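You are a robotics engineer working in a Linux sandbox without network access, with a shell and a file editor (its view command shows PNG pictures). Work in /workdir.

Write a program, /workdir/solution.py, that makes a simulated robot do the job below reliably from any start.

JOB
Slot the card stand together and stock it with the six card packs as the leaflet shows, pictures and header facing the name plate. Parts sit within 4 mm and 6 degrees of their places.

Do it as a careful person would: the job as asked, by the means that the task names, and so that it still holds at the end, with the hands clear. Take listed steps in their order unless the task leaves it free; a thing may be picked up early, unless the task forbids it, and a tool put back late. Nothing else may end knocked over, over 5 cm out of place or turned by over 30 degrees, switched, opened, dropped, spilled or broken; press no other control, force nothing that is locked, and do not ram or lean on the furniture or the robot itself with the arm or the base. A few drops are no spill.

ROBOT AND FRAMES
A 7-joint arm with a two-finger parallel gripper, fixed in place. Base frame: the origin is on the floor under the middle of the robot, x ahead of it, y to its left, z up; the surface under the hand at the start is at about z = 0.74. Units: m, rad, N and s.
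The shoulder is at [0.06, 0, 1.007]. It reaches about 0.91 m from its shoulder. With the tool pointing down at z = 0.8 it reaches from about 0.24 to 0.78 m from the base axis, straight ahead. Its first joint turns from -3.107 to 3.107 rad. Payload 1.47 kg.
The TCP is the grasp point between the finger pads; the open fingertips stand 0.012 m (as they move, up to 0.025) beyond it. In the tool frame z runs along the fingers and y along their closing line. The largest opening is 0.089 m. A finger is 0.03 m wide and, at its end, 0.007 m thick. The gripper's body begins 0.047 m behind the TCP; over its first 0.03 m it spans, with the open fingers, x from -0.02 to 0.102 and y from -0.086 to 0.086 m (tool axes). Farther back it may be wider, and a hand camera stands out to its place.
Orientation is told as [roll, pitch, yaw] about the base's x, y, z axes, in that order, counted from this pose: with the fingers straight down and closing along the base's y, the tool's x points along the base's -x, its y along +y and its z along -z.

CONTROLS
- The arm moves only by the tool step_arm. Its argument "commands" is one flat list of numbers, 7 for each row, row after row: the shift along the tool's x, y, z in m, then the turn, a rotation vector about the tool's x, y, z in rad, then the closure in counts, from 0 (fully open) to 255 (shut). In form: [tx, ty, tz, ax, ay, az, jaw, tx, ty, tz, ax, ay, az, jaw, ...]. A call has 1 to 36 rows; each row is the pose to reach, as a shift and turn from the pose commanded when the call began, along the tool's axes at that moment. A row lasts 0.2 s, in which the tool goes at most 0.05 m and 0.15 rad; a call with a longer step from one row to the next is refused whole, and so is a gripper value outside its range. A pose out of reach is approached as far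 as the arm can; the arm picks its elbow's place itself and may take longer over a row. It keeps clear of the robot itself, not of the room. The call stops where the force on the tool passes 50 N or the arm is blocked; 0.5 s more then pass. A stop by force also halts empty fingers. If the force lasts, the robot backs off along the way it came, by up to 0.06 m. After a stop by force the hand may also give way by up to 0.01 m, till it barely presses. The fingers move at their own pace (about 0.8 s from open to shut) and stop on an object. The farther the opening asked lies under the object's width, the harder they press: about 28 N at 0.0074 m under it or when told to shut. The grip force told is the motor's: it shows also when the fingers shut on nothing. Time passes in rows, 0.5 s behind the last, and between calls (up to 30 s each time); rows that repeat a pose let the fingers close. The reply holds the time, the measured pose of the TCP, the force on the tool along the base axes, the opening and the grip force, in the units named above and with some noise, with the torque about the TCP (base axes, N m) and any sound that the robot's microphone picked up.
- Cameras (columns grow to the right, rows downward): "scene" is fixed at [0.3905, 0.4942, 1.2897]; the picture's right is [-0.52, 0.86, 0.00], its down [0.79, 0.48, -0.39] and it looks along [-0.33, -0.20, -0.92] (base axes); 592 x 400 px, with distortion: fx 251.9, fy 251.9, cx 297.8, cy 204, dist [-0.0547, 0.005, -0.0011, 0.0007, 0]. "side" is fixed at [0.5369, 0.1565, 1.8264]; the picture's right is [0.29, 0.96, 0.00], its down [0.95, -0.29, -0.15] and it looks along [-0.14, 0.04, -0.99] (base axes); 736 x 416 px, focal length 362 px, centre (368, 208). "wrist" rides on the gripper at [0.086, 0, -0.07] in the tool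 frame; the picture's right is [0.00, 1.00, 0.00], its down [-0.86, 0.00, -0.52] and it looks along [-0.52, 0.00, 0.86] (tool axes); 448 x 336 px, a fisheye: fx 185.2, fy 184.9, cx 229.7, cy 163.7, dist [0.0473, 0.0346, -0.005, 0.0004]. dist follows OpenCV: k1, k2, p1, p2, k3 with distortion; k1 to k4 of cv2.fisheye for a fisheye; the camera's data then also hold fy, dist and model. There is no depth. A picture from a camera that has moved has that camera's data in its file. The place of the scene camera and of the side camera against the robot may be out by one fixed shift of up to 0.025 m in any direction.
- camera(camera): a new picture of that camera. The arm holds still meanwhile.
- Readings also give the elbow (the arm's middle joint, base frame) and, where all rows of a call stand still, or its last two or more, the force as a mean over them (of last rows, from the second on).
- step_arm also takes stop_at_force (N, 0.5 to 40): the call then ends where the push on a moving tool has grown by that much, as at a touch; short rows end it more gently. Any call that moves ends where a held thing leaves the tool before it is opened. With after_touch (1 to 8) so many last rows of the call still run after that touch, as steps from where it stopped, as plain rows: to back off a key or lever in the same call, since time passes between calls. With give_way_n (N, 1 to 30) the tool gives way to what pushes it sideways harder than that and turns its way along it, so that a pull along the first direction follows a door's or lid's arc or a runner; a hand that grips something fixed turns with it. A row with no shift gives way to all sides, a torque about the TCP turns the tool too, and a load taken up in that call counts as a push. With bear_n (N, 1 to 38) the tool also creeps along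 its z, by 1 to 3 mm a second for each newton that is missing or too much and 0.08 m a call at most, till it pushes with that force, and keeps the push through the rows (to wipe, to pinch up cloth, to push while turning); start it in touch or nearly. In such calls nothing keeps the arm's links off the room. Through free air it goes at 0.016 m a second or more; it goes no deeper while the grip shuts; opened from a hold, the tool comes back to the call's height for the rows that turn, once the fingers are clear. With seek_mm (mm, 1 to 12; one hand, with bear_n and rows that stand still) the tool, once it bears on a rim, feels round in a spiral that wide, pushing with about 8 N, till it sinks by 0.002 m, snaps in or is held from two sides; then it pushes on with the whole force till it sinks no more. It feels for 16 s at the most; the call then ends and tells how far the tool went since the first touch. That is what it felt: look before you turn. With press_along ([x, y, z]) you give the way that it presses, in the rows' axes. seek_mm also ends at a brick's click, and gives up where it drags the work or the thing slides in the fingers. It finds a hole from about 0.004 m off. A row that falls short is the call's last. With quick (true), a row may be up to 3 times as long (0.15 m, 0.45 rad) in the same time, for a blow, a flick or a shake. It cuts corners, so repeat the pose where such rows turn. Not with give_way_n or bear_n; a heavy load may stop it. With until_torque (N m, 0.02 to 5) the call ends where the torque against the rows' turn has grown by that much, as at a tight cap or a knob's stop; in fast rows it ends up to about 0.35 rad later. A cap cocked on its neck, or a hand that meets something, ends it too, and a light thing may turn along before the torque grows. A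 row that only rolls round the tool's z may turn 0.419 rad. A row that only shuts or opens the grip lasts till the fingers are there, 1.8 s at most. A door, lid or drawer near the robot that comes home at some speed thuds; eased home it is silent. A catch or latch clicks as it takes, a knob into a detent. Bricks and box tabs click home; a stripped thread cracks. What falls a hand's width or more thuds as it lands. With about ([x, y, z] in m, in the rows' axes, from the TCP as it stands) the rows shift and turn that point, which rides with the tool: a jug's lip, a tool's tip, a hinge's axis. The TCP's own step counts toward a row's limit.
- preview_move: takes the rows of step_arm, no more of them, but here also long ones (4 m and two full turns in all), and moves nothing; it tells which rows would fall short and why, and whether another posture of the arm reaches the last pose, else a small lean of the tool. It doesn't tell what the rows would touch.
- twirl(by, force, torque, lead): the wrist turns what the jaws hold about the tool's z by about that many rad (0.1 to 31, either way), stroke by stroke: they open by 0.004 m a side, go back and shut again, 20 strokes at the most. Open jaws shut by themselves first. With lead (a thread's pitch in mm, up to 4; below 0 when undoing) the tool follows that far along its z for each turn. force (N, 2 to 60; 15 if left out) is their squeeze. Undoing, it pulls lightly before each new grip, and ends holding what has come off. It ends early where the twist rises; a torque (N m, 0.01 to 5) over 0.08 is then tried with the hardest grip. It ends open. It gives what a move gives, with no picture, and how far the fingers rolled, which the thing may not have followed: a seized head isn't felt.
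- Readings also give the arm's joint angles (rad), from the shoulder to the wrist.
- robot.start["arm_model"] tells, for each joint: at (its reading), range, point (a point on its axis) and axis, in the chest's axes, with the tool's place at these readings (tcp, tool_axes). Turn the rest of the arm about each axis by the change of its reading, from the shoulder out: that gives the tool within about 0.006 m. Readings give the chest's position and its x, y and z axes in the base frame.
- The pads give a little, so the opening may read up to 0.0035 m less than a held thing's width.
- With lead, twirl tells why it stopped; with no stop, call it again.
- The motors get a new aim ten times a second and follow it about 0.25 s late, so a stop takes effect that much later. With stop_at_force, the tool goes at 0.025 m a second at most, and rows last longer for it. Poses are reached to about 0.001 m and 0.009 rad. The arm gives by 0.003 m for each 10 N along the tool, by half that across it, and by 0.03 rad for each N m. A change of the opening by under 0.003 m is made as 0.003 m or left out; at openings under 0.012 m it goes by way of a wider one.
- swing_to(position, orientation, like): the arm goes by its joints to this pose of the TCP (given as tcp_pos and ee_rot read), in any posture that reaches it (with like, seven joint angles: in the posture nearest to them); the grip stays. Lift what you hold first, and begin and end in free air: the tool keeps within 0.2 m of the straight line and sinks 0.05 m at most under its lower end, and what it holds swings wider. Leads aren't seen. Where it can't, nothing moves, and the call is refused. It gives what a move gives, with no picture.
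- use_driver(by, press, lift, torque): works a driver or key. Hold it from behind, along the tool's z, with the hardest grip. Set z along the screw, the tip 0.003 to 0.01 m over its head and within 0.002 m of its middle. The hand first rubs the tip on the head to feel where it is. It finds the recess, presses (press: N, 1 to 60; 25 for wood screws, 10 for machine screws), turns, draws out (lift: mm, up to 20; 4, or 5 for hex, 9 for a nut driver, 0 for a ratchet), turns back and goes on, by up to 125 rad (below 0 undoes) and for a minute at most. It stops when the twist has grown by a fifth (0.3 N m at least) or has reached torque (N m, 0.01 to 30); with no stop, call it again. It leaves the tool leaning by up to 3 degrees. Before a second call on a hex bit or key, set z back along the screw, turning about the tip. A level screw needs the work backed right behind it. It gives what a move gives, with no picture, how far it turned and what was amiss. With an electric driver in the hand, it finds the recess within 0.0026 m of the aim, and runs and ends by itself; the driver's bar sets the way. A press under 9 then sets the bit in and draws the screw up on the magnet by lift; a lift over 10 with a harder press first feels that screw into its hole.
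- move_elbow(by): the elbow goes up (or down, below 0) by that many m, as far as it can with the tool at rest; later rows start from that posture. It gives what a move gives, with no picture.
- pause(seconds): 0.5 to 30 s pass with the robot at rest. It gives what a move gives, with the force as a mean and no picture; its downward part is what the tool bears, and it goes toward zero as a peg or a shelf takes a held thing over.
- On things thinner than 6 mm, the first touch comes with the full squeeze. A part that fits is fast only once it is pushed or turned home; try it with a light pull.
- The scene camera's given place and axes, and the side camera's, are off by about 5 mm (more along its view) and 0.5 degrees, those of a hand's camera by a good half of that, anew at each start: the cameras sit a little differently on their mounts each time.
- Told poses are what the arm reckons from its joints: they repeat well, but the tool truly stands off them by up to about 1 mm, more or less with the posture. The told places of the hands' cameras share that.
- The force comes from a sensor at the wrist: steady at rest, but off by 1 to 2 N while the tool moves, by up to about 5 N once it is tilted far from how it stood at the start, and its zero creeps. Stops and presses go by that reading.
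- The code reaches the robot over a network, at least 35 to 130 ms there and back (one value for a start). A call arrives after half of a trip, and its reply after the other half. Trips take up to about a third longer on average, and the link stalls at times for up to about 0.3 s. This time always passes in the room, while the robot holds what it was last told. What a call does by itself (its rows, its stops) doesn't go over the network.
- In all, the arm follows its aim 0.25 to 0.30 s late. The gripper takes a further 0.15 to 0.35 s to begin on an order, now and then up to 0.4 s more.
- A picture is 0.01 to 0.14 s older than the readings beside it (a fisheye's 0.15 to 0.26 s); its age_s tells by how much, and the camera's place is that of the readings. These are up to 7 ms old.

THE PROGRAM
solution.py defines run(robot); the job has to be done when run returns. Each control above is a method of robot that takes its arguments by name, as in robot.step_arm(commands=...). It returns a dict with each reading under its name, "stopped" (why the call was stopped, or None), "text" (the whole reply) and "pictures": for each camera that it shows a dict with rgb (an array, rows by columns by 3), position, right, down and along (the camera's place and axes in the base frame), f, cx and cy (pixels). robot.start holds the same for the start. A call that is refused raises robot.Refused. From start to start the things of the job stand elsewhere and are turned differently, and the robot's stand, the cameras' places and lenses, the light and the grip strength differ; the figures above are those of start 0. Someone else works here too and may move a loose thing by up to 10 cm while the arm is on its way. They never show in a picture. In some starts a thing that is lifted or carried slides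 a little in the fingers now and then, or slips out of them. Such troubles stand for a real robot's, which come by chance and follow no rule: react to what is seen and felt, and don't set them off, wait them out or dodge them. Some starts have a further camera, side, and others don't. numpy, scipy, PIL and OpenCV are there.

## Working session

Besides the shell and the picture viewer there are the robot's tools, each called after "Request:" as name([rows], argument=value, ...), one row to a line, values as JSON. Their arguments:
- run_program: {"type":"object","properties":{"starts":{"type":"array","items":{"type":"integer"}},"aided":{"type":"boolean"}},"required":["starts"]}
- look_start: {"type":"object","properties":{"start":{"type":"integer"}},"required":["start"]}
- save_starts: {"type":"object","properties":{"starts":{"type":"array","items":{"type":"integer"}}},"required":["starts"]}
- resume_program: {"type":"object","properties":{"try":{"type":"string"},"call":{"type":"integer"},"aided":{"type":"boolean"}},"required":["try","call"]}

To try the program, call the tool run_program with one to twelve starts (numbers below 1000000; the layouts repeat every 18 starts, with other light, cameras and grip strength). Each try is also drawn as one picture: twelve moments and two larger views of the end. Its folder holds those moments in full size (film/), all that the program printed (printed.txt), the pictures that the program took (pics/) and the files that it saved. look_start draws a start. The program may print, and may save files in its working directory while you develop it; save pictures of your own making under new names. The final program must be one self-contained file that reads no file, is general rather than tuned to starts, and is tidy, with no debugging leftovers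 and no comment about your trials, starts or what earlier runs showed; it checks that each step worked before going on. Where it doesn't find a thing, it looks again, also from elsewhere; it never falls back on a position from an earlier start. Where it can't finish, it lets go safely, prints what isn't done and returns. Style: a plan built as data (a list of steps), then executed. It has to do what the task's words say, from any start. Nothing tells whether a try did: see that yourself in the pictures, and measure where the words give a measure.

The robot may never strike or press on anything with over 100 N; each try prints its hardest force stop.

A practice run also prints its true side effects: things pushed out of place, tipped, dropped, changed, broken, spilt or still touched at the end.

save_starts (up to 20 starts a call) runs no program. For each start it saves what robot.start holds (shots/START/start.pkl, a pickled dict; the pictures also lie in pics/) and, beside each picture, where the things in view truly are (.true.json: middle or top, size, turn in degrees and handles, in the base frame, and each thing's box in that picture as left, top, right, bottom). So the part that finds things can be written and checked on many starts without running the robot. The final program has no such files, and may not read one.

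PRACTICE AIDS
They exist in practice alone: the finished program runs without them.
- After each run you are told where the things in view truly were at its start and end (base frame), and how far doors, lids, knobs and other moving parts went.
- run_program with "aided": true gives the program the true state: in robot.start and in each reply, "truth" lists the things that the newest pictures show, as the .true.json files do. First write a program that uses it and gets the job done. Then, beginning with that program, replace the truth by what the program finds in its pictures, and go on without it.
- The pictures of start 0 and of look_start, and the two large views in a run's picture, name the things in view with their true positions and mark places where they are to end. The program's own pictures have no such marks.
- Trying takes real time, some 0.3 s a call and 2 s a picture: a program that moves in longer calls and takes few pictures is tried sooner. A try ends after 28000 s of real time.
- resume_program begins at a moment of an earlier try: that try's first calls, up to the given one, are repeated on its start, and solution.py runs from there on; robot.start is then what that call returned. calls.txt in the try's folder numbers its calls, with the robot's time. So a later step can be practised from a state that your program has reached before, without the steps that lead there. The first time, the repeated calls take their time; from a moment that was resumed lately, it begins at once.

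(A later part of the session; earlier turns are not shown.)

```bash
cd /workdir && cat src/j_worker.py
```

```text
# ---------------------------------------------------------------- handling the parts

RELEASED = give(1.2, 1.2, 2, 1, 1, 0.8)
SHELVED = give(1.5, 2, 0.2, 0.7, 0.3, 0.8)
NUDGES = ((0, 0), (0, 0), (0.9, 0), (-0.9, 0), (0, 1), (0, -1), (0.9, 1), (-0.9, -1), (0.9, -1), (-0.9, 1))
WIDE_NUDGES = [(0, y) for y in (0, 0, 1, -1, 2, -2, 3, -3, 0)]


class Worker(Watcher):
    """Carries out the steps of the plan."""

    def __init__(self, robot):
        super().__init__(robot)
        self.grip = self.origin = self.focus = None
        self.redone, self.failed, self.unreached = [], [], []

    # ------------------------------------------------------------ what to do next

    def to_come(self, steps):
        """The parts that these steps will add to the stand."""
        return [Body(step.part, SHAPES[step.part], self.place(step)) for step in steps if step not in self.placed]

    def goals(self, step, room):
        """The spots in the stand that would do for a step."""
        stand, shape = self.plinth.pose, SHAPES[step.part]
        way = [stand[:3, :3] @ offset * MM for offset in step.way]
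        aim = self.place(step) @ shift(*np.multiply(step.aim, MM))
        back = stand[:3, 1] * (1 if shape in STANCES else 4)
        return [Spot(room, shape, aim @ flip, way, back=back) for flip in FLIPS[:1 + step.reversible]]

    def warn(self, spot):
        """Adds to the cost of the grips that would take the hand near a pose that it has not got to."""
        for tool in self.unreached:
            spot.guess += 6 * (np.abs(spot.tools - tool) < (0.2, 0.2, 0.2, 0.1)).all((1, 2))
        return spot

    def start(self, body, *without):
        """Where a part rests, as a spot to take it from. Grips that have failed on it cost more."""
        spot, widths = Spot(self.room(body, *without), body.shape, body.pose, taking=True), GRIPS[body.shape][1]
        for grip in (grip for other, grip in self.failed if other is body):
            spot.guess += 0.7 * (widths == widths[grip]) + 1.5 * (np.arange(len(widths)) == grip)
        return self.warn(spot)

    def stops(self, room, shape, *keep_off):
        """All stopovers for a part that are clear of these spaces."""
        stops = fixture_stops(room, shape, self.rack) + mat_stops(room, shape, self.bench.pose)
        stops += fixture_stops(room, shape, self.plinth)
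        return [(self.warn(put), self.warn(take)) for put, take in stops
                if all(put.itself.gap(*space) > 0.018 for space in keep_off)]

    def in_the_way(self, steps):
        """The loose parts that lie where these steps are to put theirs."""
        parts = self.to_come(steps)
        return [body for body in self.loose() if parts and Room(parts).gap(body.pose, body.shape.boxes) < 0.005]

    def step_for(self, body):
        return next(step for step in FITTINGS if step.part == body.name and step not in self.placed)

    def aside(self, body, *keep_off):
        """The move by which a part is best set aside for later, clear of these spaces, or None."""
        step, start = self.step_for(body), self.start(body)
        later = Room(start.room.bodies + self.to_come(FITTINGS[:FITTINGS.index(step)]))
        goals = self.goals(step, later)
        grip, goal = plan_grip(start, goals, lambda: self.stops(later, body.shape, *keep_off), direct=False)
        if goal is None and not self.placed and body.shape not in STANCES:
            tops = [self.plinth.pose @ turn(Z, yaw * DEG) @ RESTS[body.shape][0] for yaw in range(0, 360, 15)]
            grip, goal = best_grip(start, [Spot(start.room, body.shape, top) for top in tops])[1:]
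        return goal and (self.shift_part, body, grip, goal, None)

    def moves(self, step):
        """The moves that would bring a step nearer, best first. A move is a method and its arguments."""
        yield from (self.aside(body) for body in self.in_the_way([step]) if body.name != step.part)
        options = []
        for body in self.things:
            if body.name == step.part and body not in self.placed.values():
                start = self.start(body)
                goals, distance = self.goals(step, start.room), np.linalg.norm(body.pose[:3, 3] - SHOULDER)
                urgent = body in self.in_the_way(FITTINGS) or body.pose[2, 2] < 0.99
                options.append((min(best_grip(start, goals)[0], 20) + distance - 30 * urgent, body, start, goals))
        options.sort(key=lambda option: option[0])
        for _, body, start, goals in options:
            grip, goal = plan_grip(start, goals, lambda: self.stops(start.room, body.shape))
            yield goal and (self.shift_part, body, grip, goal, step if goal in goals else None)
        for (_, body, _, _), other in itertools.product(options, self.things):
            near = apart(body.pose, other.pose)[0] < 0.3
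            if near and other.shape in GRIPS and other not in (body, *self.placed.values()):
                yield from self.unblock(body, [other])
        for body in (body for body in self.loose() if body.name == step.part):
            yield from self.way_out(body)

    def make_room(self, others, width, *tools):
        """Moves that take some of these parts out of the space that hand and arm need at these poses."""
        spaces = [space for tool in tools for space in [(tool, hand_boxes(width)), *arm_links(tool)]]
        return (self.aside(other, *spaces) for other in others
                if min(Room([other]).gap(*space) for space in spaces) < 0.014)

    def unblock(self, body, others):
        """Moves that make room for a grip which would fit a part if it were not for these others."""
        freed = self.start(body, *others)
        goals = self.goals(self.step_for(body), freed.room)
        grip, goal = plan_grip(freed, goals, lambda: self.stops(freed.room, body.shape))
        if goal:
            tools = freed.tools[grip], freed.tools[grip] @ STAND_OFF, goal.tools[grip]
            yield from self.make_room(others, opening(GRIPS[body.shape][1][grip]), *tools)

    def way_out(self, body):
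        """For a part that no grip fits: a push after which one does, else moves that make room for a grip or a push."""
        for others in ([], [other for other in self.loose() if other is not body]):
            yield from self.unblock(body, others) if others else ()
            room = self.room(body, *others)
            goals, stops = self.goals(self.step_for(body), room), self.stops(room, body.shape)
            for spot, first, last in pushes(room, body):
                if plan_grip(spot, goals, stops.copy)[1]:
                    yield from self.make_room(others, 0.004, first, last)
                    yield not others and (self.push, body, first, last)
                    break

    def advance(self, moves):
        """Makes the first of these moves. Tells whether there was one."""
        for action, *arguments in filter(None, moves):
            action(*arguments)
            return True
        return False

    # ------------------------------------------------------------ one move

    def confirm(self, body):
        """Measures a part that is about to be taken, and checks the others in view. Gives the picture."""
        for _ in range(3):
            before, slack = body.local, looseness(body)
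            picture, found = self.measure({body: slack})
            found[body] = self.refit(picture, body, found[body], before, 0.3 * slack)
            for other in [body, *self.loose()]:
                if amiss(found[other], 0.6 if other is body else 0.45):
                    self.focus = other.pose[:3, 3]
                    self.lose(other)
                    raise Trouble(f"the {other.name} is not where it was")
            if apart(before, body.local)[0] < 0.003:
                break
        return picture

    def take(self, body, grip):
        """Picks a part up. Leaves it, and gives False, if it turns out to stand another way round."""
        arm, (pose, width, _) = self.arm, (column[grip] for column in GRIPS[body.shape])
        self.focus = body.pose[:3, 3]
        self.spread(opening(width))
        self.go(body.pose @ pose @ STAND_OFF)
        picture = self.confirm(body)
        if self.read([picture], body):
            return False
        arm.move(body.pose @ pose @ shift(z=-0.03))
        unloaded = arm.weight
        touched = arm.feel(body.pose @ pose, 6)
        miss = untwist(inverse(body.pose @ pose) @ arm.tool)
        self.held, self.grip, self.origin = body, grip, body.pose
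        body.local, body.parent = inverse(pose @ twist(miss * (1, 0, 1, 0, 1, 0))), picture.hand
        if touched:
            raise Trouble(f"the fingers met something on their way to the {body.name}")
        arm.open_to(max(0.0, width - (0.006 if body.shape is PACK else 0.008)))
        gripped = max(0.0015, width - 0.0052) < arm.width < width + 0.002
        if not gripped or amiss(self.measure({body: self.slack(0, 0.4)})[1][body], 0.5):
            raise Trouble(f"the fingers missed the {body.name}")
        arm.holding = arm.width
        self.straighten()
        low = arm.aim
        if arm.feel(shift(z=0.018) @ low, 12) or arm.weight > unloaded + 3:
            arm.move(low, 0.02)
            arm.holding = None
            raise Trouble(f"the {body.name} is caught")
        return True

    def straighten(self):
        """Turns a panel that leans a little upright on its foot, as it would bind in a slot."""
        pose, shape = self.held.pose, self.held.shape
        normal, points = pose[:3, shape.boxes[0, 1].argmin()], apply(pose, shape.points)
        if shape in STANCES and 2 * DEG < abs(normal[2]) < 8 * DEG:
            foot = shift(*points[points[:, 2].argmin()] + 0.006 * Z)
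            self.arm.move(foot @ turn(np.cross(Z, normal), normal[2]) @ inverse(foot) @ self.arm.aim, 0.02)

    def slack(self, slide, swing):
        """The give of the held part in the fingers, if it may have slid down and swung by so many mm and degrees."""
        axes = self.held.local[:3, :3]
        closing, down = np.abs(axes[1]), np.abs((self.arm.tool[2, :3] * (1, 0, 1)) @ axes)
        return give(*(0.8 - 0.3 * closing + slide * down + (swing - 0.4) * (1 - closing)),
                    *(0.4 + (swing - 0.4) * (0.3 + 0.7 * closing)))

    def measure_load(self):
        """Measures the held part against the stand, first as hanging steady, then as having swung."""
        body = self.held
        picture, found = self.measure({self.plinth: STANDING, body: self.slack(2, 0.4)})
        if amiss(self.refit(picture, body, found[body], body.local, self.slack(4, 4)), 0.4):
            raise Trouble(f"the {body.name} has shifted in the fingers")

    def was_in_slot(self):
        """Whether a panel that has stopped too high has only slid in the fingers: then it stops higher by the slot."""
        arm, low, level = self.arm, self.arm.aim, self.arm.tool[2, 3]
        beside = shift(*0.005 * (low @ self.held.local)[:3, self.held.shape.boxes[0, 1].argmin()]) @ low
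        arm.follow([shift(z=0.022) @ low, shift(z=0.022) @ beside], 0.03)
        arm.feel(beside, 5, 0.02)
        return arm.tool[2, 3] - level > 0.007

    def put(self, goal, step=None):
        """Sets the held part down: in the stand if a step is given, else on a stopover."""
        arm, body, anchor = self.arm, self.held, self.plinth if step else self.bench
        seat, width = inverse(anchor.pose) @ goal.pose, GRIPS[body.shape][1][self.grip]

        def tool_at(offset):
            return shift(*offset) @ anchor.pose @ seat @ inverse(body.local)

        def go_down(nudge):
            for k, offset in enumerate(goal.way):
                if k and arm.feel(tool_at(offset + nudge), 5):
                    return
                if k < 2:
                    self.measure_load()
                    arm.move(tool_at(offset + nudge), 0.03)
            room, ends = self.room(body), [tool_at(nudge - sink * Z) for sink in np.arange(6, -8, -1) * MM]
            arm.feel(next((end for end in ends if room.gap(end, hand_boxes(width), 0.004) > 0), ends[-1]), 5, 0.02)

        self.go(tool_at(goal.way[0]), 0.1)
        self.focus = goal.pose[:3, 3]
        for misses, nudge in enumerate(NUDGES if step else WIDE_NUDGES):
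            go_down(anchor.pose[:3, :2] @ nudge * MM)
            short = arm.tool[2, 3] - tool_at(0 * Z)[2, 3]
            if short < min(0.011, goal.way[0][2] / 3.5):
                break
            if short < 0.024 and body.shape in STANCES and self.was_in_slot():
                body.local = shift(*-short * arm.tool[2, :3]) @ body.local
            arm.move(shift(z=tool_at(goal.way[0])[2, 3] - arm.aim[2, 3]) @ arm.aim, 0.04)
        else:
            raise Trouble(f"the {body.name} does not go in")
        arm.open_to(opening(width, True))
        self.held = None
        body.put(anchor.pose @ seat, self.plinth if step else None)
        if step:
            self.placed[step] = body
        if step and body.shape is PACK:
            self.centre(step, body, width)
        arm.move(arm.aim @ STAND_OFF, 0.05)
        picture, found = self.measure({self.plinth: STANDING, body: RELEASED if step else looseness(body)})
        # A panel is seen edge-on here, which hides any swing that it took from a bump or in an odd grip.
        doubt = body.shape in STANCES and (misses or GRIPS[body.shape][2][self.grip] > 3)
        if amiss(found[body], 0.5 if step else 0.65) or step and (doubt or not self.in_place(step, body, *TOLERANCE)):
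            self.review(self.take_stock(self.focus), [step])
        elif self.read([picture], body):
            self.review([], [step])

    def centre(self, step, body, width):
        """Moves a pack that stands between the open fingers to the middle of its shelf, which is deeper than it."""
        arm = self.arm
        body.local = shift(z=-step.aim[2] * MM) @ body.local
        found = self.measure({self.plinth: STANDING, body: SHELVED})[1][body]
        error = body.local[1, 3] - step.place[1] * MM
        if 1.3 * MM < abs(error) < 6 * MM and not amiss(found, 0.6):
            low, across = arm.aim, shift(*-0.85 * error * self.plinth.pose[:3, 1])
            arm.open_to(width - 0.006)
            arm.move(shift(z=0.003) @ low, 0.02)
            arm.feel(across @ arm.aim, 4)
            arm.feel(shift(z=-0.003) @ arm.aim, 4)
            arm.open_to(opening(width, True))
            body.put(across @ body.pose, self.plinth)

    def shift_part(self, body, grip, goal, step):
        """Carries out one move. If it fails, remembers the grip, and any pose that the hand did not get to."""
        try:
            if self.take(body, grip):
                self.put(goal, step)
        except Trouble:
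            if self.held:
                self.failed.append((body, grip))
            if self.arm.holding or not (self.held or self.missing):
                self.unreached.append((goal if self.held else body).pose @ GRIPS[body.shape][0][grip])
            raise

    def push(self, body, first, last):
        """Slides a part along with the shut fingers, and looks where it has got to."""
        arm = self.arm
        self.focus = body.pose[:3, 3]
        self.spread(0.004)
        self.go(shift(z=0.04) @ first)
        self.confirm(body)
        if arm.feel(first, 5):
            raise Trouble(f"the fingers met something on their way to the {body.name}")
        arm.feel(last, 8)
        self.focus = self.focus + (arm.tool - first)[:3, 3]
        arm.move(shift(*0.005 * unit((first - last)[:3, 3]) + 0.003 * Z) @ arm.aim)
        self.lose(body)
        self.take_stock(self.focus)

    def review(self, pictures, steps):
        """Takes those of these steps as not done whose part sits badly and can be taken out again."""
        for step, body in [(step, self.placed[step]) for step in steps if step in self.placed]:
            self.read(pictures, body)
            if not self.in_place(step, body, *TOLERANCE) and body in self.movable() and self.redone.count(step) < 2:
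                start = self.start(body)
                if best_grip(start, [start])[2]:
                    self.redone.append(step)
                    body.put(self.placed.pop(step).pose)

    # ------------------------------------------------------------ the steps

    def gather(self):
        """Fetches the loose parts that lie at the edge of the arm's reach or will be screened by the stand."""
        def effort(body, bodies):
            spot = Spot(Room(bodies), body.shape, body.pose, taking=True)
            return best_grip(spot, [spot])[0] / 2

        for _ in range(8):
            fixed = [body for body in self.things if body not in self.loose()]
            screened = [body for body in self.loose()
                        if effort(body, fixed + self.to_come(FITTINGS)) > max(effort(body, fixed) + 1.5, 5)]
            far = [body for body in self.loose() if radius_of(body.pose) > 0.81]
            if not self.advance(map(self.aside, self.in_the_way(FITTINGS) + screened + far)):
                return

    def doubt(self, name):
        """Has the loose parts of a kind that no grip fits searched for afresh, as their poses may be mistaken."""
        for body in self.loose():
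            if body.name == name and body not in self.doubted:
                self.focus = body.pose[:3, 3]
                self.doubted.append(body)
                self.lose(body)

    def install(self, step):
        """Brings a part to its place, by way of stopovers if need be, after any earlier one that has come out."""
        for _ in range(12):
            due = next((due for due in FITTINGS[:FITTINGS.index(step) + 1] if due not in self.placed), None)
            if due is None:
                return
            if not self.advance(self.moves(due)):
                self.doubt(due.part)
                raise Trouble(f"no {due.part} can be taken")
        raise Trouble(f"the {step.part} does not get to its place")

    def inspect(self):
        """Looks the finished stand over, and mends what can be mended."""
        self.review(self.take_stock(apply(self.plinth.pose, 0.07 * Z)), FITTINGS)
        self.install(FITTINGS[-1])

    # ------------------------------------------------------------ when something goes wrong

    def free_hand(self):
        """Puts what is held back or on a stopover, failing that straight down, and lifts the hand clear."""
        arm, focus = self.arm, self.focus
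        with contextlib.suppress(*TROUBLES):
            if arm.holding:
                arm.feel(shift(z=0.03) @ arm.aim, 10)
                room, shape = self.room(self.held), self.held.shape
                spots = [Spot(room, shape, self.origin), *(put for put, _ in self.stops(room, shape))]
                self.put(min(spots, key=lambda spot: spot.cost(self.grip) + (spot is not spots[0])))
                self.focus = focus
        with contextlib.suppress(*TROUBLES):
            if arm.holding:
                arm.feel(shift(z=TABLE - arm.aim[2, 3]) @ arm.aim, 5)
        if self.held:
            body, self.held = self.held, None
            body.put(arm.tool @ body.local)
            self.focus = np.r_[body.pose[:2, 3], MAT + 0.03]
            body.put(self.origin)
            self.lose(body)
        if self.grip is not None or arm.jaw:
            arm.open_to(arm.width + 0.012)
        arm.feel(arm.aim @ STAND_OFF, 10)

    def attempt(self, step):
        """Carries a step out, taking stock and trying again after each trouble. Gives the last trouble, or None."""
        action, last = getattr(self, step.action), None
        for _ in range(8):
            try:
                if last:
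                    self.free_hand()
                if last and step.action != "survey":
                    self.take_stock(self.plinth.pose[:3, 3] if self.focus is None else self.focus)
                return action(step) if step.part else action()
            except TROUBLES as trouble:
                last = trouble
        return last

    def withdraw(self):
        """Lets go safely of anything still held and raises the hand well clear."""
        with contextlib.suppress(*TROUBLES):
            self.free_hand()
        with contextlib.suppress(*TROUBLES):
            self.arm.follow([self.arm.aim, *arch_over(self.arm.aim, self.arm.aim, 1.05, self.arm.spin)[0]], 0.1)


def run(robot):
    worker = Worker(robot)
    for step in PLAN:
        trouble = worker.attempt(step)
        if trouble:
            print(f"Stopped at: {step.action} {step.part}".strip() + f", because {trouble}.")
            break
    worker.withdraw()
    undone = [step.part for step in FITTINGS
              if step not in worker.placed or not worker.in_place(step, worker.placed[step], 4 * MM, 6 * DEG)]
    print("Not in place: " + ", ".join(undone) if undone else "The stand is built and stocked.")
```

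```bash
cd /workdir && cat src/g_arm.py src/h_plan.py src/z_dev.py; grep -n "" runs/070_start225/detail.txt | tail -60
```

```text
# ---------------------------------------------------------------- the arm

WOUND_UP = 1.4


class Arm:
    """Moves the tool and keeps track of where it was told to be (aim) and where it is (tool)."""

    def __init__(self, robot):
        self.robot, self.reading = robot, robot.start
        self.jaw, self.holding, self.correction = 0.0, None, np.eye(4)
        self.aim = self.tool

    @property
    def told(self):
        return frame(Rotation.from_euler("xyz", self.reading["ee_rot"]).as_matrix(), self.reading["tcp_pos"]) @ DOWN

    @property
    def tool(self):
        return self.correction @ self.told

    @property
    def width(self):
        return self.reading["width"]

    @property
    def weight(self):
        return -self.reading["ft_force"][2]

    @property
    def winding(self):
        """How far the upper arm is turned from the plain posture."""
        return abs(self.reading["joint angles"][2])

    @property
    def spin(self):
        """The wrist's spin as in to_polar, but counted on past half a turn where the last joint is."""
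        joint = -self.reading["joint angles"][6]
        return joint + wrap(to_polar(self.aim)[5] - joint)

    def correct(self, tool):
        """Takes note of where the tool truly is."""
        self.aim = tool @ inverse(self.tool) @ self.aim
        self.correction = tool @ inverse(self.told)

    def call(self, control, **arguments):
        try:
            return getattr(self.robot, control)(**arguments)
        except self.robot.Refused as refusal:
            raise Trouble(f"the robot refused: {refusal}") from refusal

    def send(self, poses, **options):
        """One call. Gives why it stopped, or None."""
        back = inverse(self.aim)
        rows = [float(value) for pose in poses for value in (*untwist(back @ pose), self.jaw)]
        self.reading = self.call("step_arm", commands=rows, **options)
        distance, angle = apart(self.tool, poses[-1])
        stopped = self.reading["stopped"] or ("it fell short" if distance > 0.005 or angle > 0.04 else None)
        if not stopped:
            self.aim = poses[-1]
        elif "stop_at_force" in options:
            way = untwist(back @ poses[-1])
            self.aim = self.aim @ twist(way * ((back @ self.tool)[:3, 3] @ way[:3]) / (way[:3] @ way[:3]))
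        if stopped and ("stop_at_force" not in options or apart(self.aim, self.tool)[0] > 0.003):
            self.aim = self.tool
        gone = "left the tool" in (stopped or "")
        if self.holding and (gone or self.width < max(self.holding - 0.002, self.holding / 2)):
            self.holding = None
            raise Trouble("the part slipped out of the fingers")
        return stopped

    def follow(self, poses, speed):
        """Goes through the poses, easing in and out, at most at this speed in m/s."""
        poses = [self.aim, *poses]
        steps = [untwist(inverse(a) @ b) for a, b in zip(poses, poses[1:])]
        marks = np.cumsum([0] + [max(np.linalg.norm(s[:3]), 0.2 * np.linalg.norm(s[3:]), 1e-6) for s in steps])
        stride, at, k, rows = 0.0, 0.0, 0, []
        while at < marks[-1]:
            stride = min(0.2 * speed, 0.028, stride + 0.006, 0.003 + np.sqrt(0.01 * (marks[-1] - at)))
            at = min(at + stride, marks[-1])
            k = min(np.searchsorted(marks, at, "right"), len(steps)) - 1
            rows.append(poses[k] @ twist(steps[k] * (at - marks[k]) / (marks[k + 1] - marks[k])))
        rows.append(poses[-1])
        for first in range(0, len(rows), 36):
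            stopped = self.send(rows[first:first + 36])
            if stopped:
                raise Trouble(f"a move stopped: {stopped}")
        self.aim = self.aim @ twist(0.3 * untwist(inverse(self.aim) @ self.tool))

    def move(self, pose, speed=0.06):
        self.follow([pose], speed)

    def feel(self, pose, force, speed=0.025):
        """Goes straight to the pose unless it meets this force; tells whether it did."""
        poses = line(self.aim, pose, 0.2 * speed)
        return any(self.send(poses[first:first + 36], stop_at_force=force) for first in range(0, len(poses), 36))

    def open_to(self, width):
        self.jaw, self.holding = float(np.clip(255 * (1 - width / FULL_OPENING), 0, 255)), None
        self.send([self.aim] * 2)

    def raise_elbow(self):
        if self.winding > 0.5:
            self.reading = self.call("move_elbow", by=0.3)

    def unwind(self):
        """Swings back into the plain posture, high above the bench, if the shoulder has wound itself up."""
        if self.winding > WOUND_UP:
            polar, spin = to_polar(self.aim), np.clip(self.spin, -2.5, 2.5)
            self.follow(arch_over(self.aim, self.aim, 1.1, self.spin)[0] or [self.aim], 0.14)
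            pose = from_polar((0.45, polar[1], 1.12, 0, 0, spin))
            angles = Rotation.from_matrix((pose @ DOWN)[:3, :3]).as_euler("xyz")
            self.reading = self.call("swing_to", position=pose[:3, 3].tolist(), orientation=angles.tolist(),
                                     like=[float(polar[1]), -0.1, 0, 1.7, 0, 1.5, float(-spin)])
            self.correction, self.aim = np.eye(4), pose

    def look(self, mount):
        return Picture(self.call("camera", camera="wrist")["pictures"]["wrist"], mount, self.width)


# ---------------------------------------------------------------- the plan

# place: in mm from the middle of the plinth's top, with the name plate towards -y.
# aim: how far from that place to steer. way: where the part pauses on its way down, from the aim.
Step = namedtuple("Step", "action part place aim way reversible", defaults=("", None, (0, 0, 0), (), False))
TIERS = (("rose", 35, 74), ("sunflower", 0, 40), ("strawberry", -35, 6))
FITTINGS = [
    Step("install", "left side", (-85, 0, -11), way=((0, 0, 22),)),
    Step("install", "right side", (85, 0, -11), way=((0, 0, 22),)),
    Step("install", "low rail", (0, -52.5, 2.7), way=((0, 0, 39),), reversible=True),
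    Step("install", "tall rail", (0, -17.5, 2.7), way=((0, 0, 73),), reversible=True),
    Step("install", "tall rail", (0, 17.5, 36.7), way=((0, 0, 73),), reversible=True),
    Step("install", "header", (0, 52.5, 70.7), way=((0, 0, 73),)),
    *(Step("install", "shelf", (0, y, z), (0, 0.8, 0), ((0, -28, 76), (0, -5, 44), (0, 0, 42)), reversible=True)
      for _, y, z in TIERS),
    *(Step("install", f"{kind} pack", (42 * side, y, z + 43), (side, 0, 2.5), ((0, -12, 62), (0, 0, 62)))
      for kind, y, z in TIERS for side in (-1, 1)),
]
PLAN = [Step("survey"), Step("gather"), *FITTINGS, Step("inspect")]


import pickle, traceback, builtins, sys, time
DETAIL = []; EVENTS = []
def note(*a): DETAIL.append(' '.join(map(str, a)))
def event(*a): note('**', *a); EVENTS.append(' '.join(map(str, a)))
np.set_printoptions(suppress=True, precision=2, linewidth=200)
def fmt(T): v = untwist(T); return np.r_[v[:3]/MM, v[3:]/DEG].round(1)
f1 = lambda v: ' '.join(f'{x:.1f}' for x in v)
NAMES = {v: k for k, v in list(globals().items()) if isinstance(v, Shape)}
_find = find
def find(sights, family, things, hints=(), *a):
    t = time.process_time(); r = _find(sights, family, things, hints, *a); b = family[0]; v = sum(fit([s.picture for s in sights], family, things + family, {}).values())
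    note('  find', b.name, r > .66, len(sights), f'{share(v):.2f}/{v[1].sum():.0f} {time.process_time() - t:.0f}s', fmt(b.pose), f'sound {r:.2f}'); return r
Base = Worker
class Worker(Base):
    def __init__(self, robot):
        super().__init__(robot); self.log = []; globals()['W'] = self
        cam = robot.camera
        def camera(**k):
            r = cam(**k); self.raw = r; self.calls += 1; return r
        robot.camera = camera; self.calls = 0
        st = robot.step_arm; seen = set()
        def step_arm(**k):
            r = st(**k); self.calls += 1; lines = [x for x in r['text'].split('\n') if not any(x.startswith(y) for y in ('t:', 'tcp_pos', 'ee_rot', 'ft_force', 'mean force', 'wrist_t', 'width', 'grip_f', 'joint', 'elbow', 'chest'))]
            key = ''.join(c for c in ' '.join(lines) if not c.isdigit())
            if key not in seen or 'heard' in key: seen.add(key); note('  >>', r['t'], lines, r['stopped'])
            return r
        robot.step_arm = step_arm
        feel = self.arm.feel
        def feel2(pose, *a):
            r = feel(pose, *a); note('  feel', r, f1(fmt(inverse(pose) @ self.arm.tool)), '|', f1(self.arm.reading['ft_force'])); return r
        self.arm.feel = feel2
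    def state(self):
        return [dict(name=b.name, shape=NAMES[b.shape], pose=b.pose, held=b is self.held, placed=b in self.placed.values(), parent=b.parent and b.parent.name) for b in self.things]
    def look(self):
        p = super().look(); self.pic = p; self.told = p.hand.pose; self.locals = {b: b.local for b in self.things}
        f = sys._getframe(1); names = []
        while f: names.append(f.f_code.co_name); f = f.f_back
        tag = next(n for n in names if n in ('survey', 'take_stock', 'measure_load', 'take', 'centre', 'put', 'push'))
        self.log.append(dict(tag=tag, pic=self.raw['pictures']['wrist'], width=p.width, q=self.arm.reading['joint angles'], t=self.arm.reading['t'], truth=self.raw.get('truth'), before=self.state(), mount=self.mount.local, white=self.white)); p.entry = self.log[-1]
        return p
    def measure(self, free):
        picture, found = super().measure(free); body = list(free)[-1]; l = self.log[-1]
        l.update(after=self.state(), name=body.name, index=self.things.index(body), hand=picture.hand.pose)
        out = f"{share(found[body]):.2f}/{found[body][1].sum():.0f} d[{f1(fmt(inverse(self.locals[body]) @ body.local))}] hand[{f1(fmt(inverse(self.told) @ picture.hand.pose)[:3])}]"
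        out += ' ' + ','.join(f'{b.name}:{share(v):.2f}' for b, v in found.items() if b is not body and amiss(v, .6))
        note(len(self.log) - 1, f"t{self.arm.reading['t']:.0f}", l['tag'], body.name, out)
        return picture, found
    def measure_load(self):
        super().measure_load(); d = fmt(inverse(self.locals[self.held]) @ self.held.local); e = inverse(self.pic.hand.pose) @ self.pic.entry['after'][self.pic.entry['index']]['pose']
        if apart(e, self.held.local)[0] > 1e-6: event('swung', self.held.name, f1(d))
    def adjust(self, pictures, mount=False):
        found = super().adjust(pictures, mount)
        for p in pictures: p.entry.update(hand=p.hand.pose, mount=self.mount.local, after=self.state())
        note('adjust', len(pictures), f'#{len(self.log)}', f1(fmt(inverse(CAMERA) @ self.mount.local)), ' '.join(f'{b.name[:4]}:{share(v):.2f}' for b, v in found.items())); return found
    def lose(self, body): event('lose', body.name); super().lose(body)
    def read(self, pictures, body):
        r = super().read(pictures, body)
        if r: (event if self.log[-1]['tag'] != 'survey' else note)('read turned', body.name)
        return r
    def shift_part(self, body, grip, goal, step):
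        T = body.pose @ GRIPS[body.shape][0][grip]
        (note if step else event)('move', body.name, 'final' if step else 'aside', f'w{GRIPS[body.shape][1][grip] * 1000:.0f} lean {lean_of(T) / DEG:.0f}>{lean_of(goal.tools[grip]) / DEG:.0f}')
        super().shift_part(body, grip, goal, step)
    def centre(self, step, body, width):
        t = self.arm.reading['t']; super().centre(step, body, width)
        if self.arm.reading['t'] > t + 2: event('centred', body.name)
    def push(self, body, first, last):
        event('push', body.name, f1((last - first)[:2, 3] / MM)); super().push(body, first, last)
    def review(self, pictures, steps):
        n = len(self.redone); super().review(pictures, steps)
        if len(steps) == 1 or len(self.redone) > n: event('review', steps[0] and steps[0].part, 'redo', [s.part for s in self.redone[n:]])
    def free_hand(self):
        e = sys._getframe(1).f_locals.get('last')
        if e: event(f"t{self.arm.reading['t']:.0f} #{len(self.log)} TROUBLE", e, self.held and self.held.name, f'z{self.arm.tool[2, 3]:.3f}'); note('   at', [f.name for f in traceback.extract_tb(e.__traceback__)])
        super().free_hand()
_run = run
def run(robot):
    try: _run(robot)
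    except Exception: print(traceback.format_exc()[-900:])
    finally:
        err = [np.abs(fmt(inverse(W.place(s)) @ b.pose)[:3]).max() for s, b in W.placed.items()]
        for s, b in W.placed.items(): note('final', s.part, fmt(inverse(W.place(s)) @ b.pose))
        print('; '.join(EVENTS)[:1500], '| worst', max(err or [0]))
        pickle.dump(W.log, open('log.pkl', 'wb')); open('detail.txt', 'w').write('\n'.join(DETAIL))
191:  feel False -0.2 0.0 0.4 -0.1 -0.2 0.3 | 0.4 0.5 0.5
192:94 t863 take rose pack 0.99/184 d[0.2 0.4 0.1 -0.3 0.0 -0.0] hand[0.3 -0.9 1.9] 
193:  feel False -0.3 0.3 -0.0 0.0 -0.3 0.3 | 0.3 0.2 -0.3
194:** t865 #95 TROUBLE there is no free way rose pack z0.789
195:   at ['attempt', 'install', 'advance', 'shift_part', 'shift_part', 'put', 'go', 'route']
196:  feel False 0.0 -0.1 -0.4 0.0 -0.3 0.3 | 0.1 0.3 -0.3
197:95 t905 measure_load rose pack 0.99/184 d[0.0 0.1 0.0 -0.2 0.0 -0.0] hand[0.0 -0.6 2.1] 
198:  feel False 0.1 0.0 -0.1 0.2 -0.2 -0.2 | 0.4 0.3 0.0
199:96 t911 put rose pack 0.99/208 d[-0.0 0.0 -0.1 -0.0 -0.2 -0.0] hand[0.4 -0.9 1.8] 
200:  feel False 0.1 0.2 0.2 0.2 -0.1 -0.1 | 0.3 0.1 0.5
201:adjust 3 #100 0.9 3.1 -7.5 0.1 -0.1 0.0 rack:0.80 low :0.96 tall:0.98 tall:0.98 left:0.90 righ:0.86 head:0.92 plin:0.96 stra:0.97 stra:0.96 sunf:0.96 sunf:0.98 rose:0.94 shel:0.89 shel:0.87 shel:0.93 rose:0.99
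202:adjust 3 #100 0.9 3.1 -7.5 0.1 -0.1 0.0 rack:0.80 low :0.96 tall:0.98 tall:0.98 left:0.90 righ:0.86 head:0.92 plin:0.96 stra:0.97 stra:0.96 sunf:0.96 sunf:0.98 rose:0.93 shel:0.89 shel:0.87 shel:0.92 rose:0.99
203:** move rose pack aside w76 lean 28>28
204:100 t958 take rose pack 0.99/208 d[0.0 0.0 0.2 -0.1 -0.0 0.0] hand[0.2 -0.5 1.7] 
205:  feel False -0.3 0.2 0.1 0.1 0.2 0.0 | 0.3 0.1 0.6
206:101 t963 take rose pack 0.99/182 d[0.2 0.4 -0.1 -0.2 -0.1 -0.0] hand[0.1 -0.6 2.0] 
207:  feel False -0.2 -0.3 -0.3 0.1 0.2 0.0 | 0.2 0.2 -0.2
208:** t965 #102 TROUBLE there is no free way rose pack z0.789
209:   at ['attempt', 'install', 'advance', 'shift_part', 'shift_part', 'put', 'go', 'route']
210:  feel False -0.1 -0.1 0.3 0.1 0.2 0.0 | 0.3 0.0 -0.2
211:102 t1005 measure_load rose pack 0.99/182 d[0.0 0.1 0.0 -0.2 0.0 -0.0] hand[0.2 0.0 2.1] 
212:  feel False -0.5 0.1 0.1 0.1 -0.1 0.1 | 0.2 -0.1 -0.1
213:103 t1011 put rose pack 0.99/208 d[-0.3 0.0 -0.5 0.0 0.1 -0.0] hand[-0.1 -0.3 1.8] 
214:  feel False 0.0 0.4 0.0 0.1 -0.1 0.1 | 0.1 -0.1 0.5
215:adjust 3 #107 0.9 3.1 -7.5 0.1 -0.1 0.0 rack:0.93 low :0.96 tall:0.93 tall:0.93 left:0.83 righ:0.84 head:0.95 plin:0.96 stra:0.98 stra:0.97 sunf:0.98 sunf:0.99 rose:0.98 shel:0.82 shel:0.91 shel:0.90 rose:0.99
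216:adjust 3 #107 0.9 3.1 -7.5 0.1 -0.1 0.0 rack:0.93 low :0.96 tall:0.94 tall:0.93 left:0.83 righ:0.86 head:0.95 plin:0.96 stra:0.98 stra:0.97 sunf:0.98 sunf:0.99 rose:0.98 shel:0.82 shel:0.91 shel:0.90 rose:0.99
217:** move rose pack aside w76 lean 28>28
218:107 t1060 take rose pack 0.99/208 d[0.0 0.1 -0.0 -0.1 0.1 -0.0] hand[0.1 -0.3 2.0] 
219:  feel False 0.1 -0.4 -0.1 -0.0 -0.0 -0.1 | 0.2 0.2 0.8
220:108 t1064 take rose pack 0.99/182 d[0.2 0.4 0.2 -0.3 0.1 -0.0] hand[-0.1 -0.4 2.2] 
221:  feel False -0.0 -0.0 0.1 -0.1 -0.1 -0.1 | 0.1 0.0 -0.2
222:** t1066 #109 TROUBLE there is no free way rose pack z0.789
223:   at ['attempt', 'install', 'advance', 'shift_part', 'shift_part', 'put', 'go', 'route']
224:  feel False -0.5 0.3 -0.1 0.0 -0.1 -0.2 | 0.2 0.0 -0.1
225:109 t1107 measure_load rose pack 0.99/182 d[0.0 0.1 0.0 -0.2 0.0 -0.1] hand[0.2 -0.2 2.0] 
226:  feel True 0.8 -0.4 -0.5 0.2 -0.2 0.1 | 0.7 0.4 1.1
227:110 t1114 put rose pack 0.99/208 d[0.1 -0.1 0.3 -0.1 0.1 0.0] hand[-0.2 -0.3 1.8] 
228:  feel False -0.1 0.4 0.3 -0.2 -0.0 0.0 | 0.1 0.2 0.4
229:adjust 3 #114 0.9 3.1 -7.5 0.1 -0.1 0.0 rack:0.82 low :0.95 tall:0.82 tall:0.86 left:0.80 righ:0.91 head:0.96 plin:0.85 stra:0.99 stra:0.96 sunf:0.97 sunf:0.95 rose:0.99 shel:0.71 shel:0.93 shel:0.86 rose:0.99
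230:adjust 3 #114 0.9 3.1 -7.5 0.1 -0.1 0.0 rack:0.80 low :0.94 tall:0.82 tall:0.86 left:0.82 righ:0.92 head:0.96 plin:0.84 stra:0.99 stra:0.95 sunf:0.98 sunf:0.95 rose:0.99 shel:0.78 shel:0.93 shel:0.86 rose:0.98
231:** move rose pack aside w76 lean 28>28
232:114 t1164 take rose pack 0.99/208 d[-0.0 0.1 0.1 -0.0 -0.1 -0.0] hand[0.9 -0.7 1.5] 
233:  feel False -0.4 -0.2 0.4 -0.2 -0.0 0.1 | 0.0 0.1 0.8
234:115 t1169 take rose pack 0.99/184 d[0.2 1.0 0.5 -0.3 -0.1 0.0] hand[0.1 -0.8 2.2] 
235:  feel False 0.5 -0.2 0.3 -0.2 -0.1 0.1 | 0.1 0.0 0.1
236:  feel False 0.5 -0.2 -0.4 -0.1 -0.1 0.1 | 0.3 -0.1 0.1
237:116 t1212 measure_load rose pack 0.99/184 d[-0.0 0.2 0.0 -0.3 -0.0 0.0] hand[0.2 -0.4 2.0] 
238:  feel True 0.2 -0.2 -0.9 -0.2 -0.1 0.0 | 0.0 -0.1 0.8
239:117 t1218 put rose pack 0.99/208 d[0.2 -0.1 -0.4 0.0 0.0 0.0] hand[0.1 -0.7 1.6] 
240:  feel False 0.3 0.2 -0.2 -0.1 -0.1 0.0 | -0.1 0.0 0.5
241:final left side [-0.1 -0.1  1.6  0.2  0.   0. ]
242:final right side [-0.4 -0.5  0.7 -0.  -0.1  0.1]
243:final low rail [-0.5 -0.5 -0.8  0.2 -0.4  0.2]
244:final tall rail [-0.3 -0.1 -0.6  0.1 -0.3  0.1]
245:final tall rail [-0.4  0.1 -0.3 -0.1 -0.2 -0.1]
246:final header [-0.1  0.2  0.4  0.2 -0.   0.4]
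247:final shelf [0.8 1.1 0.6 0.3 0.1 0.3]
248:final shelf [-0.2  0.9  0.2  0.3 -0.2  0.1]
249:final shelf [ 0.6  0.3 -0.1 -0.1 -0.5  0.4]
250:final rose pack [-1.  -0.5  0.7  0.7  0.   0.4]
```

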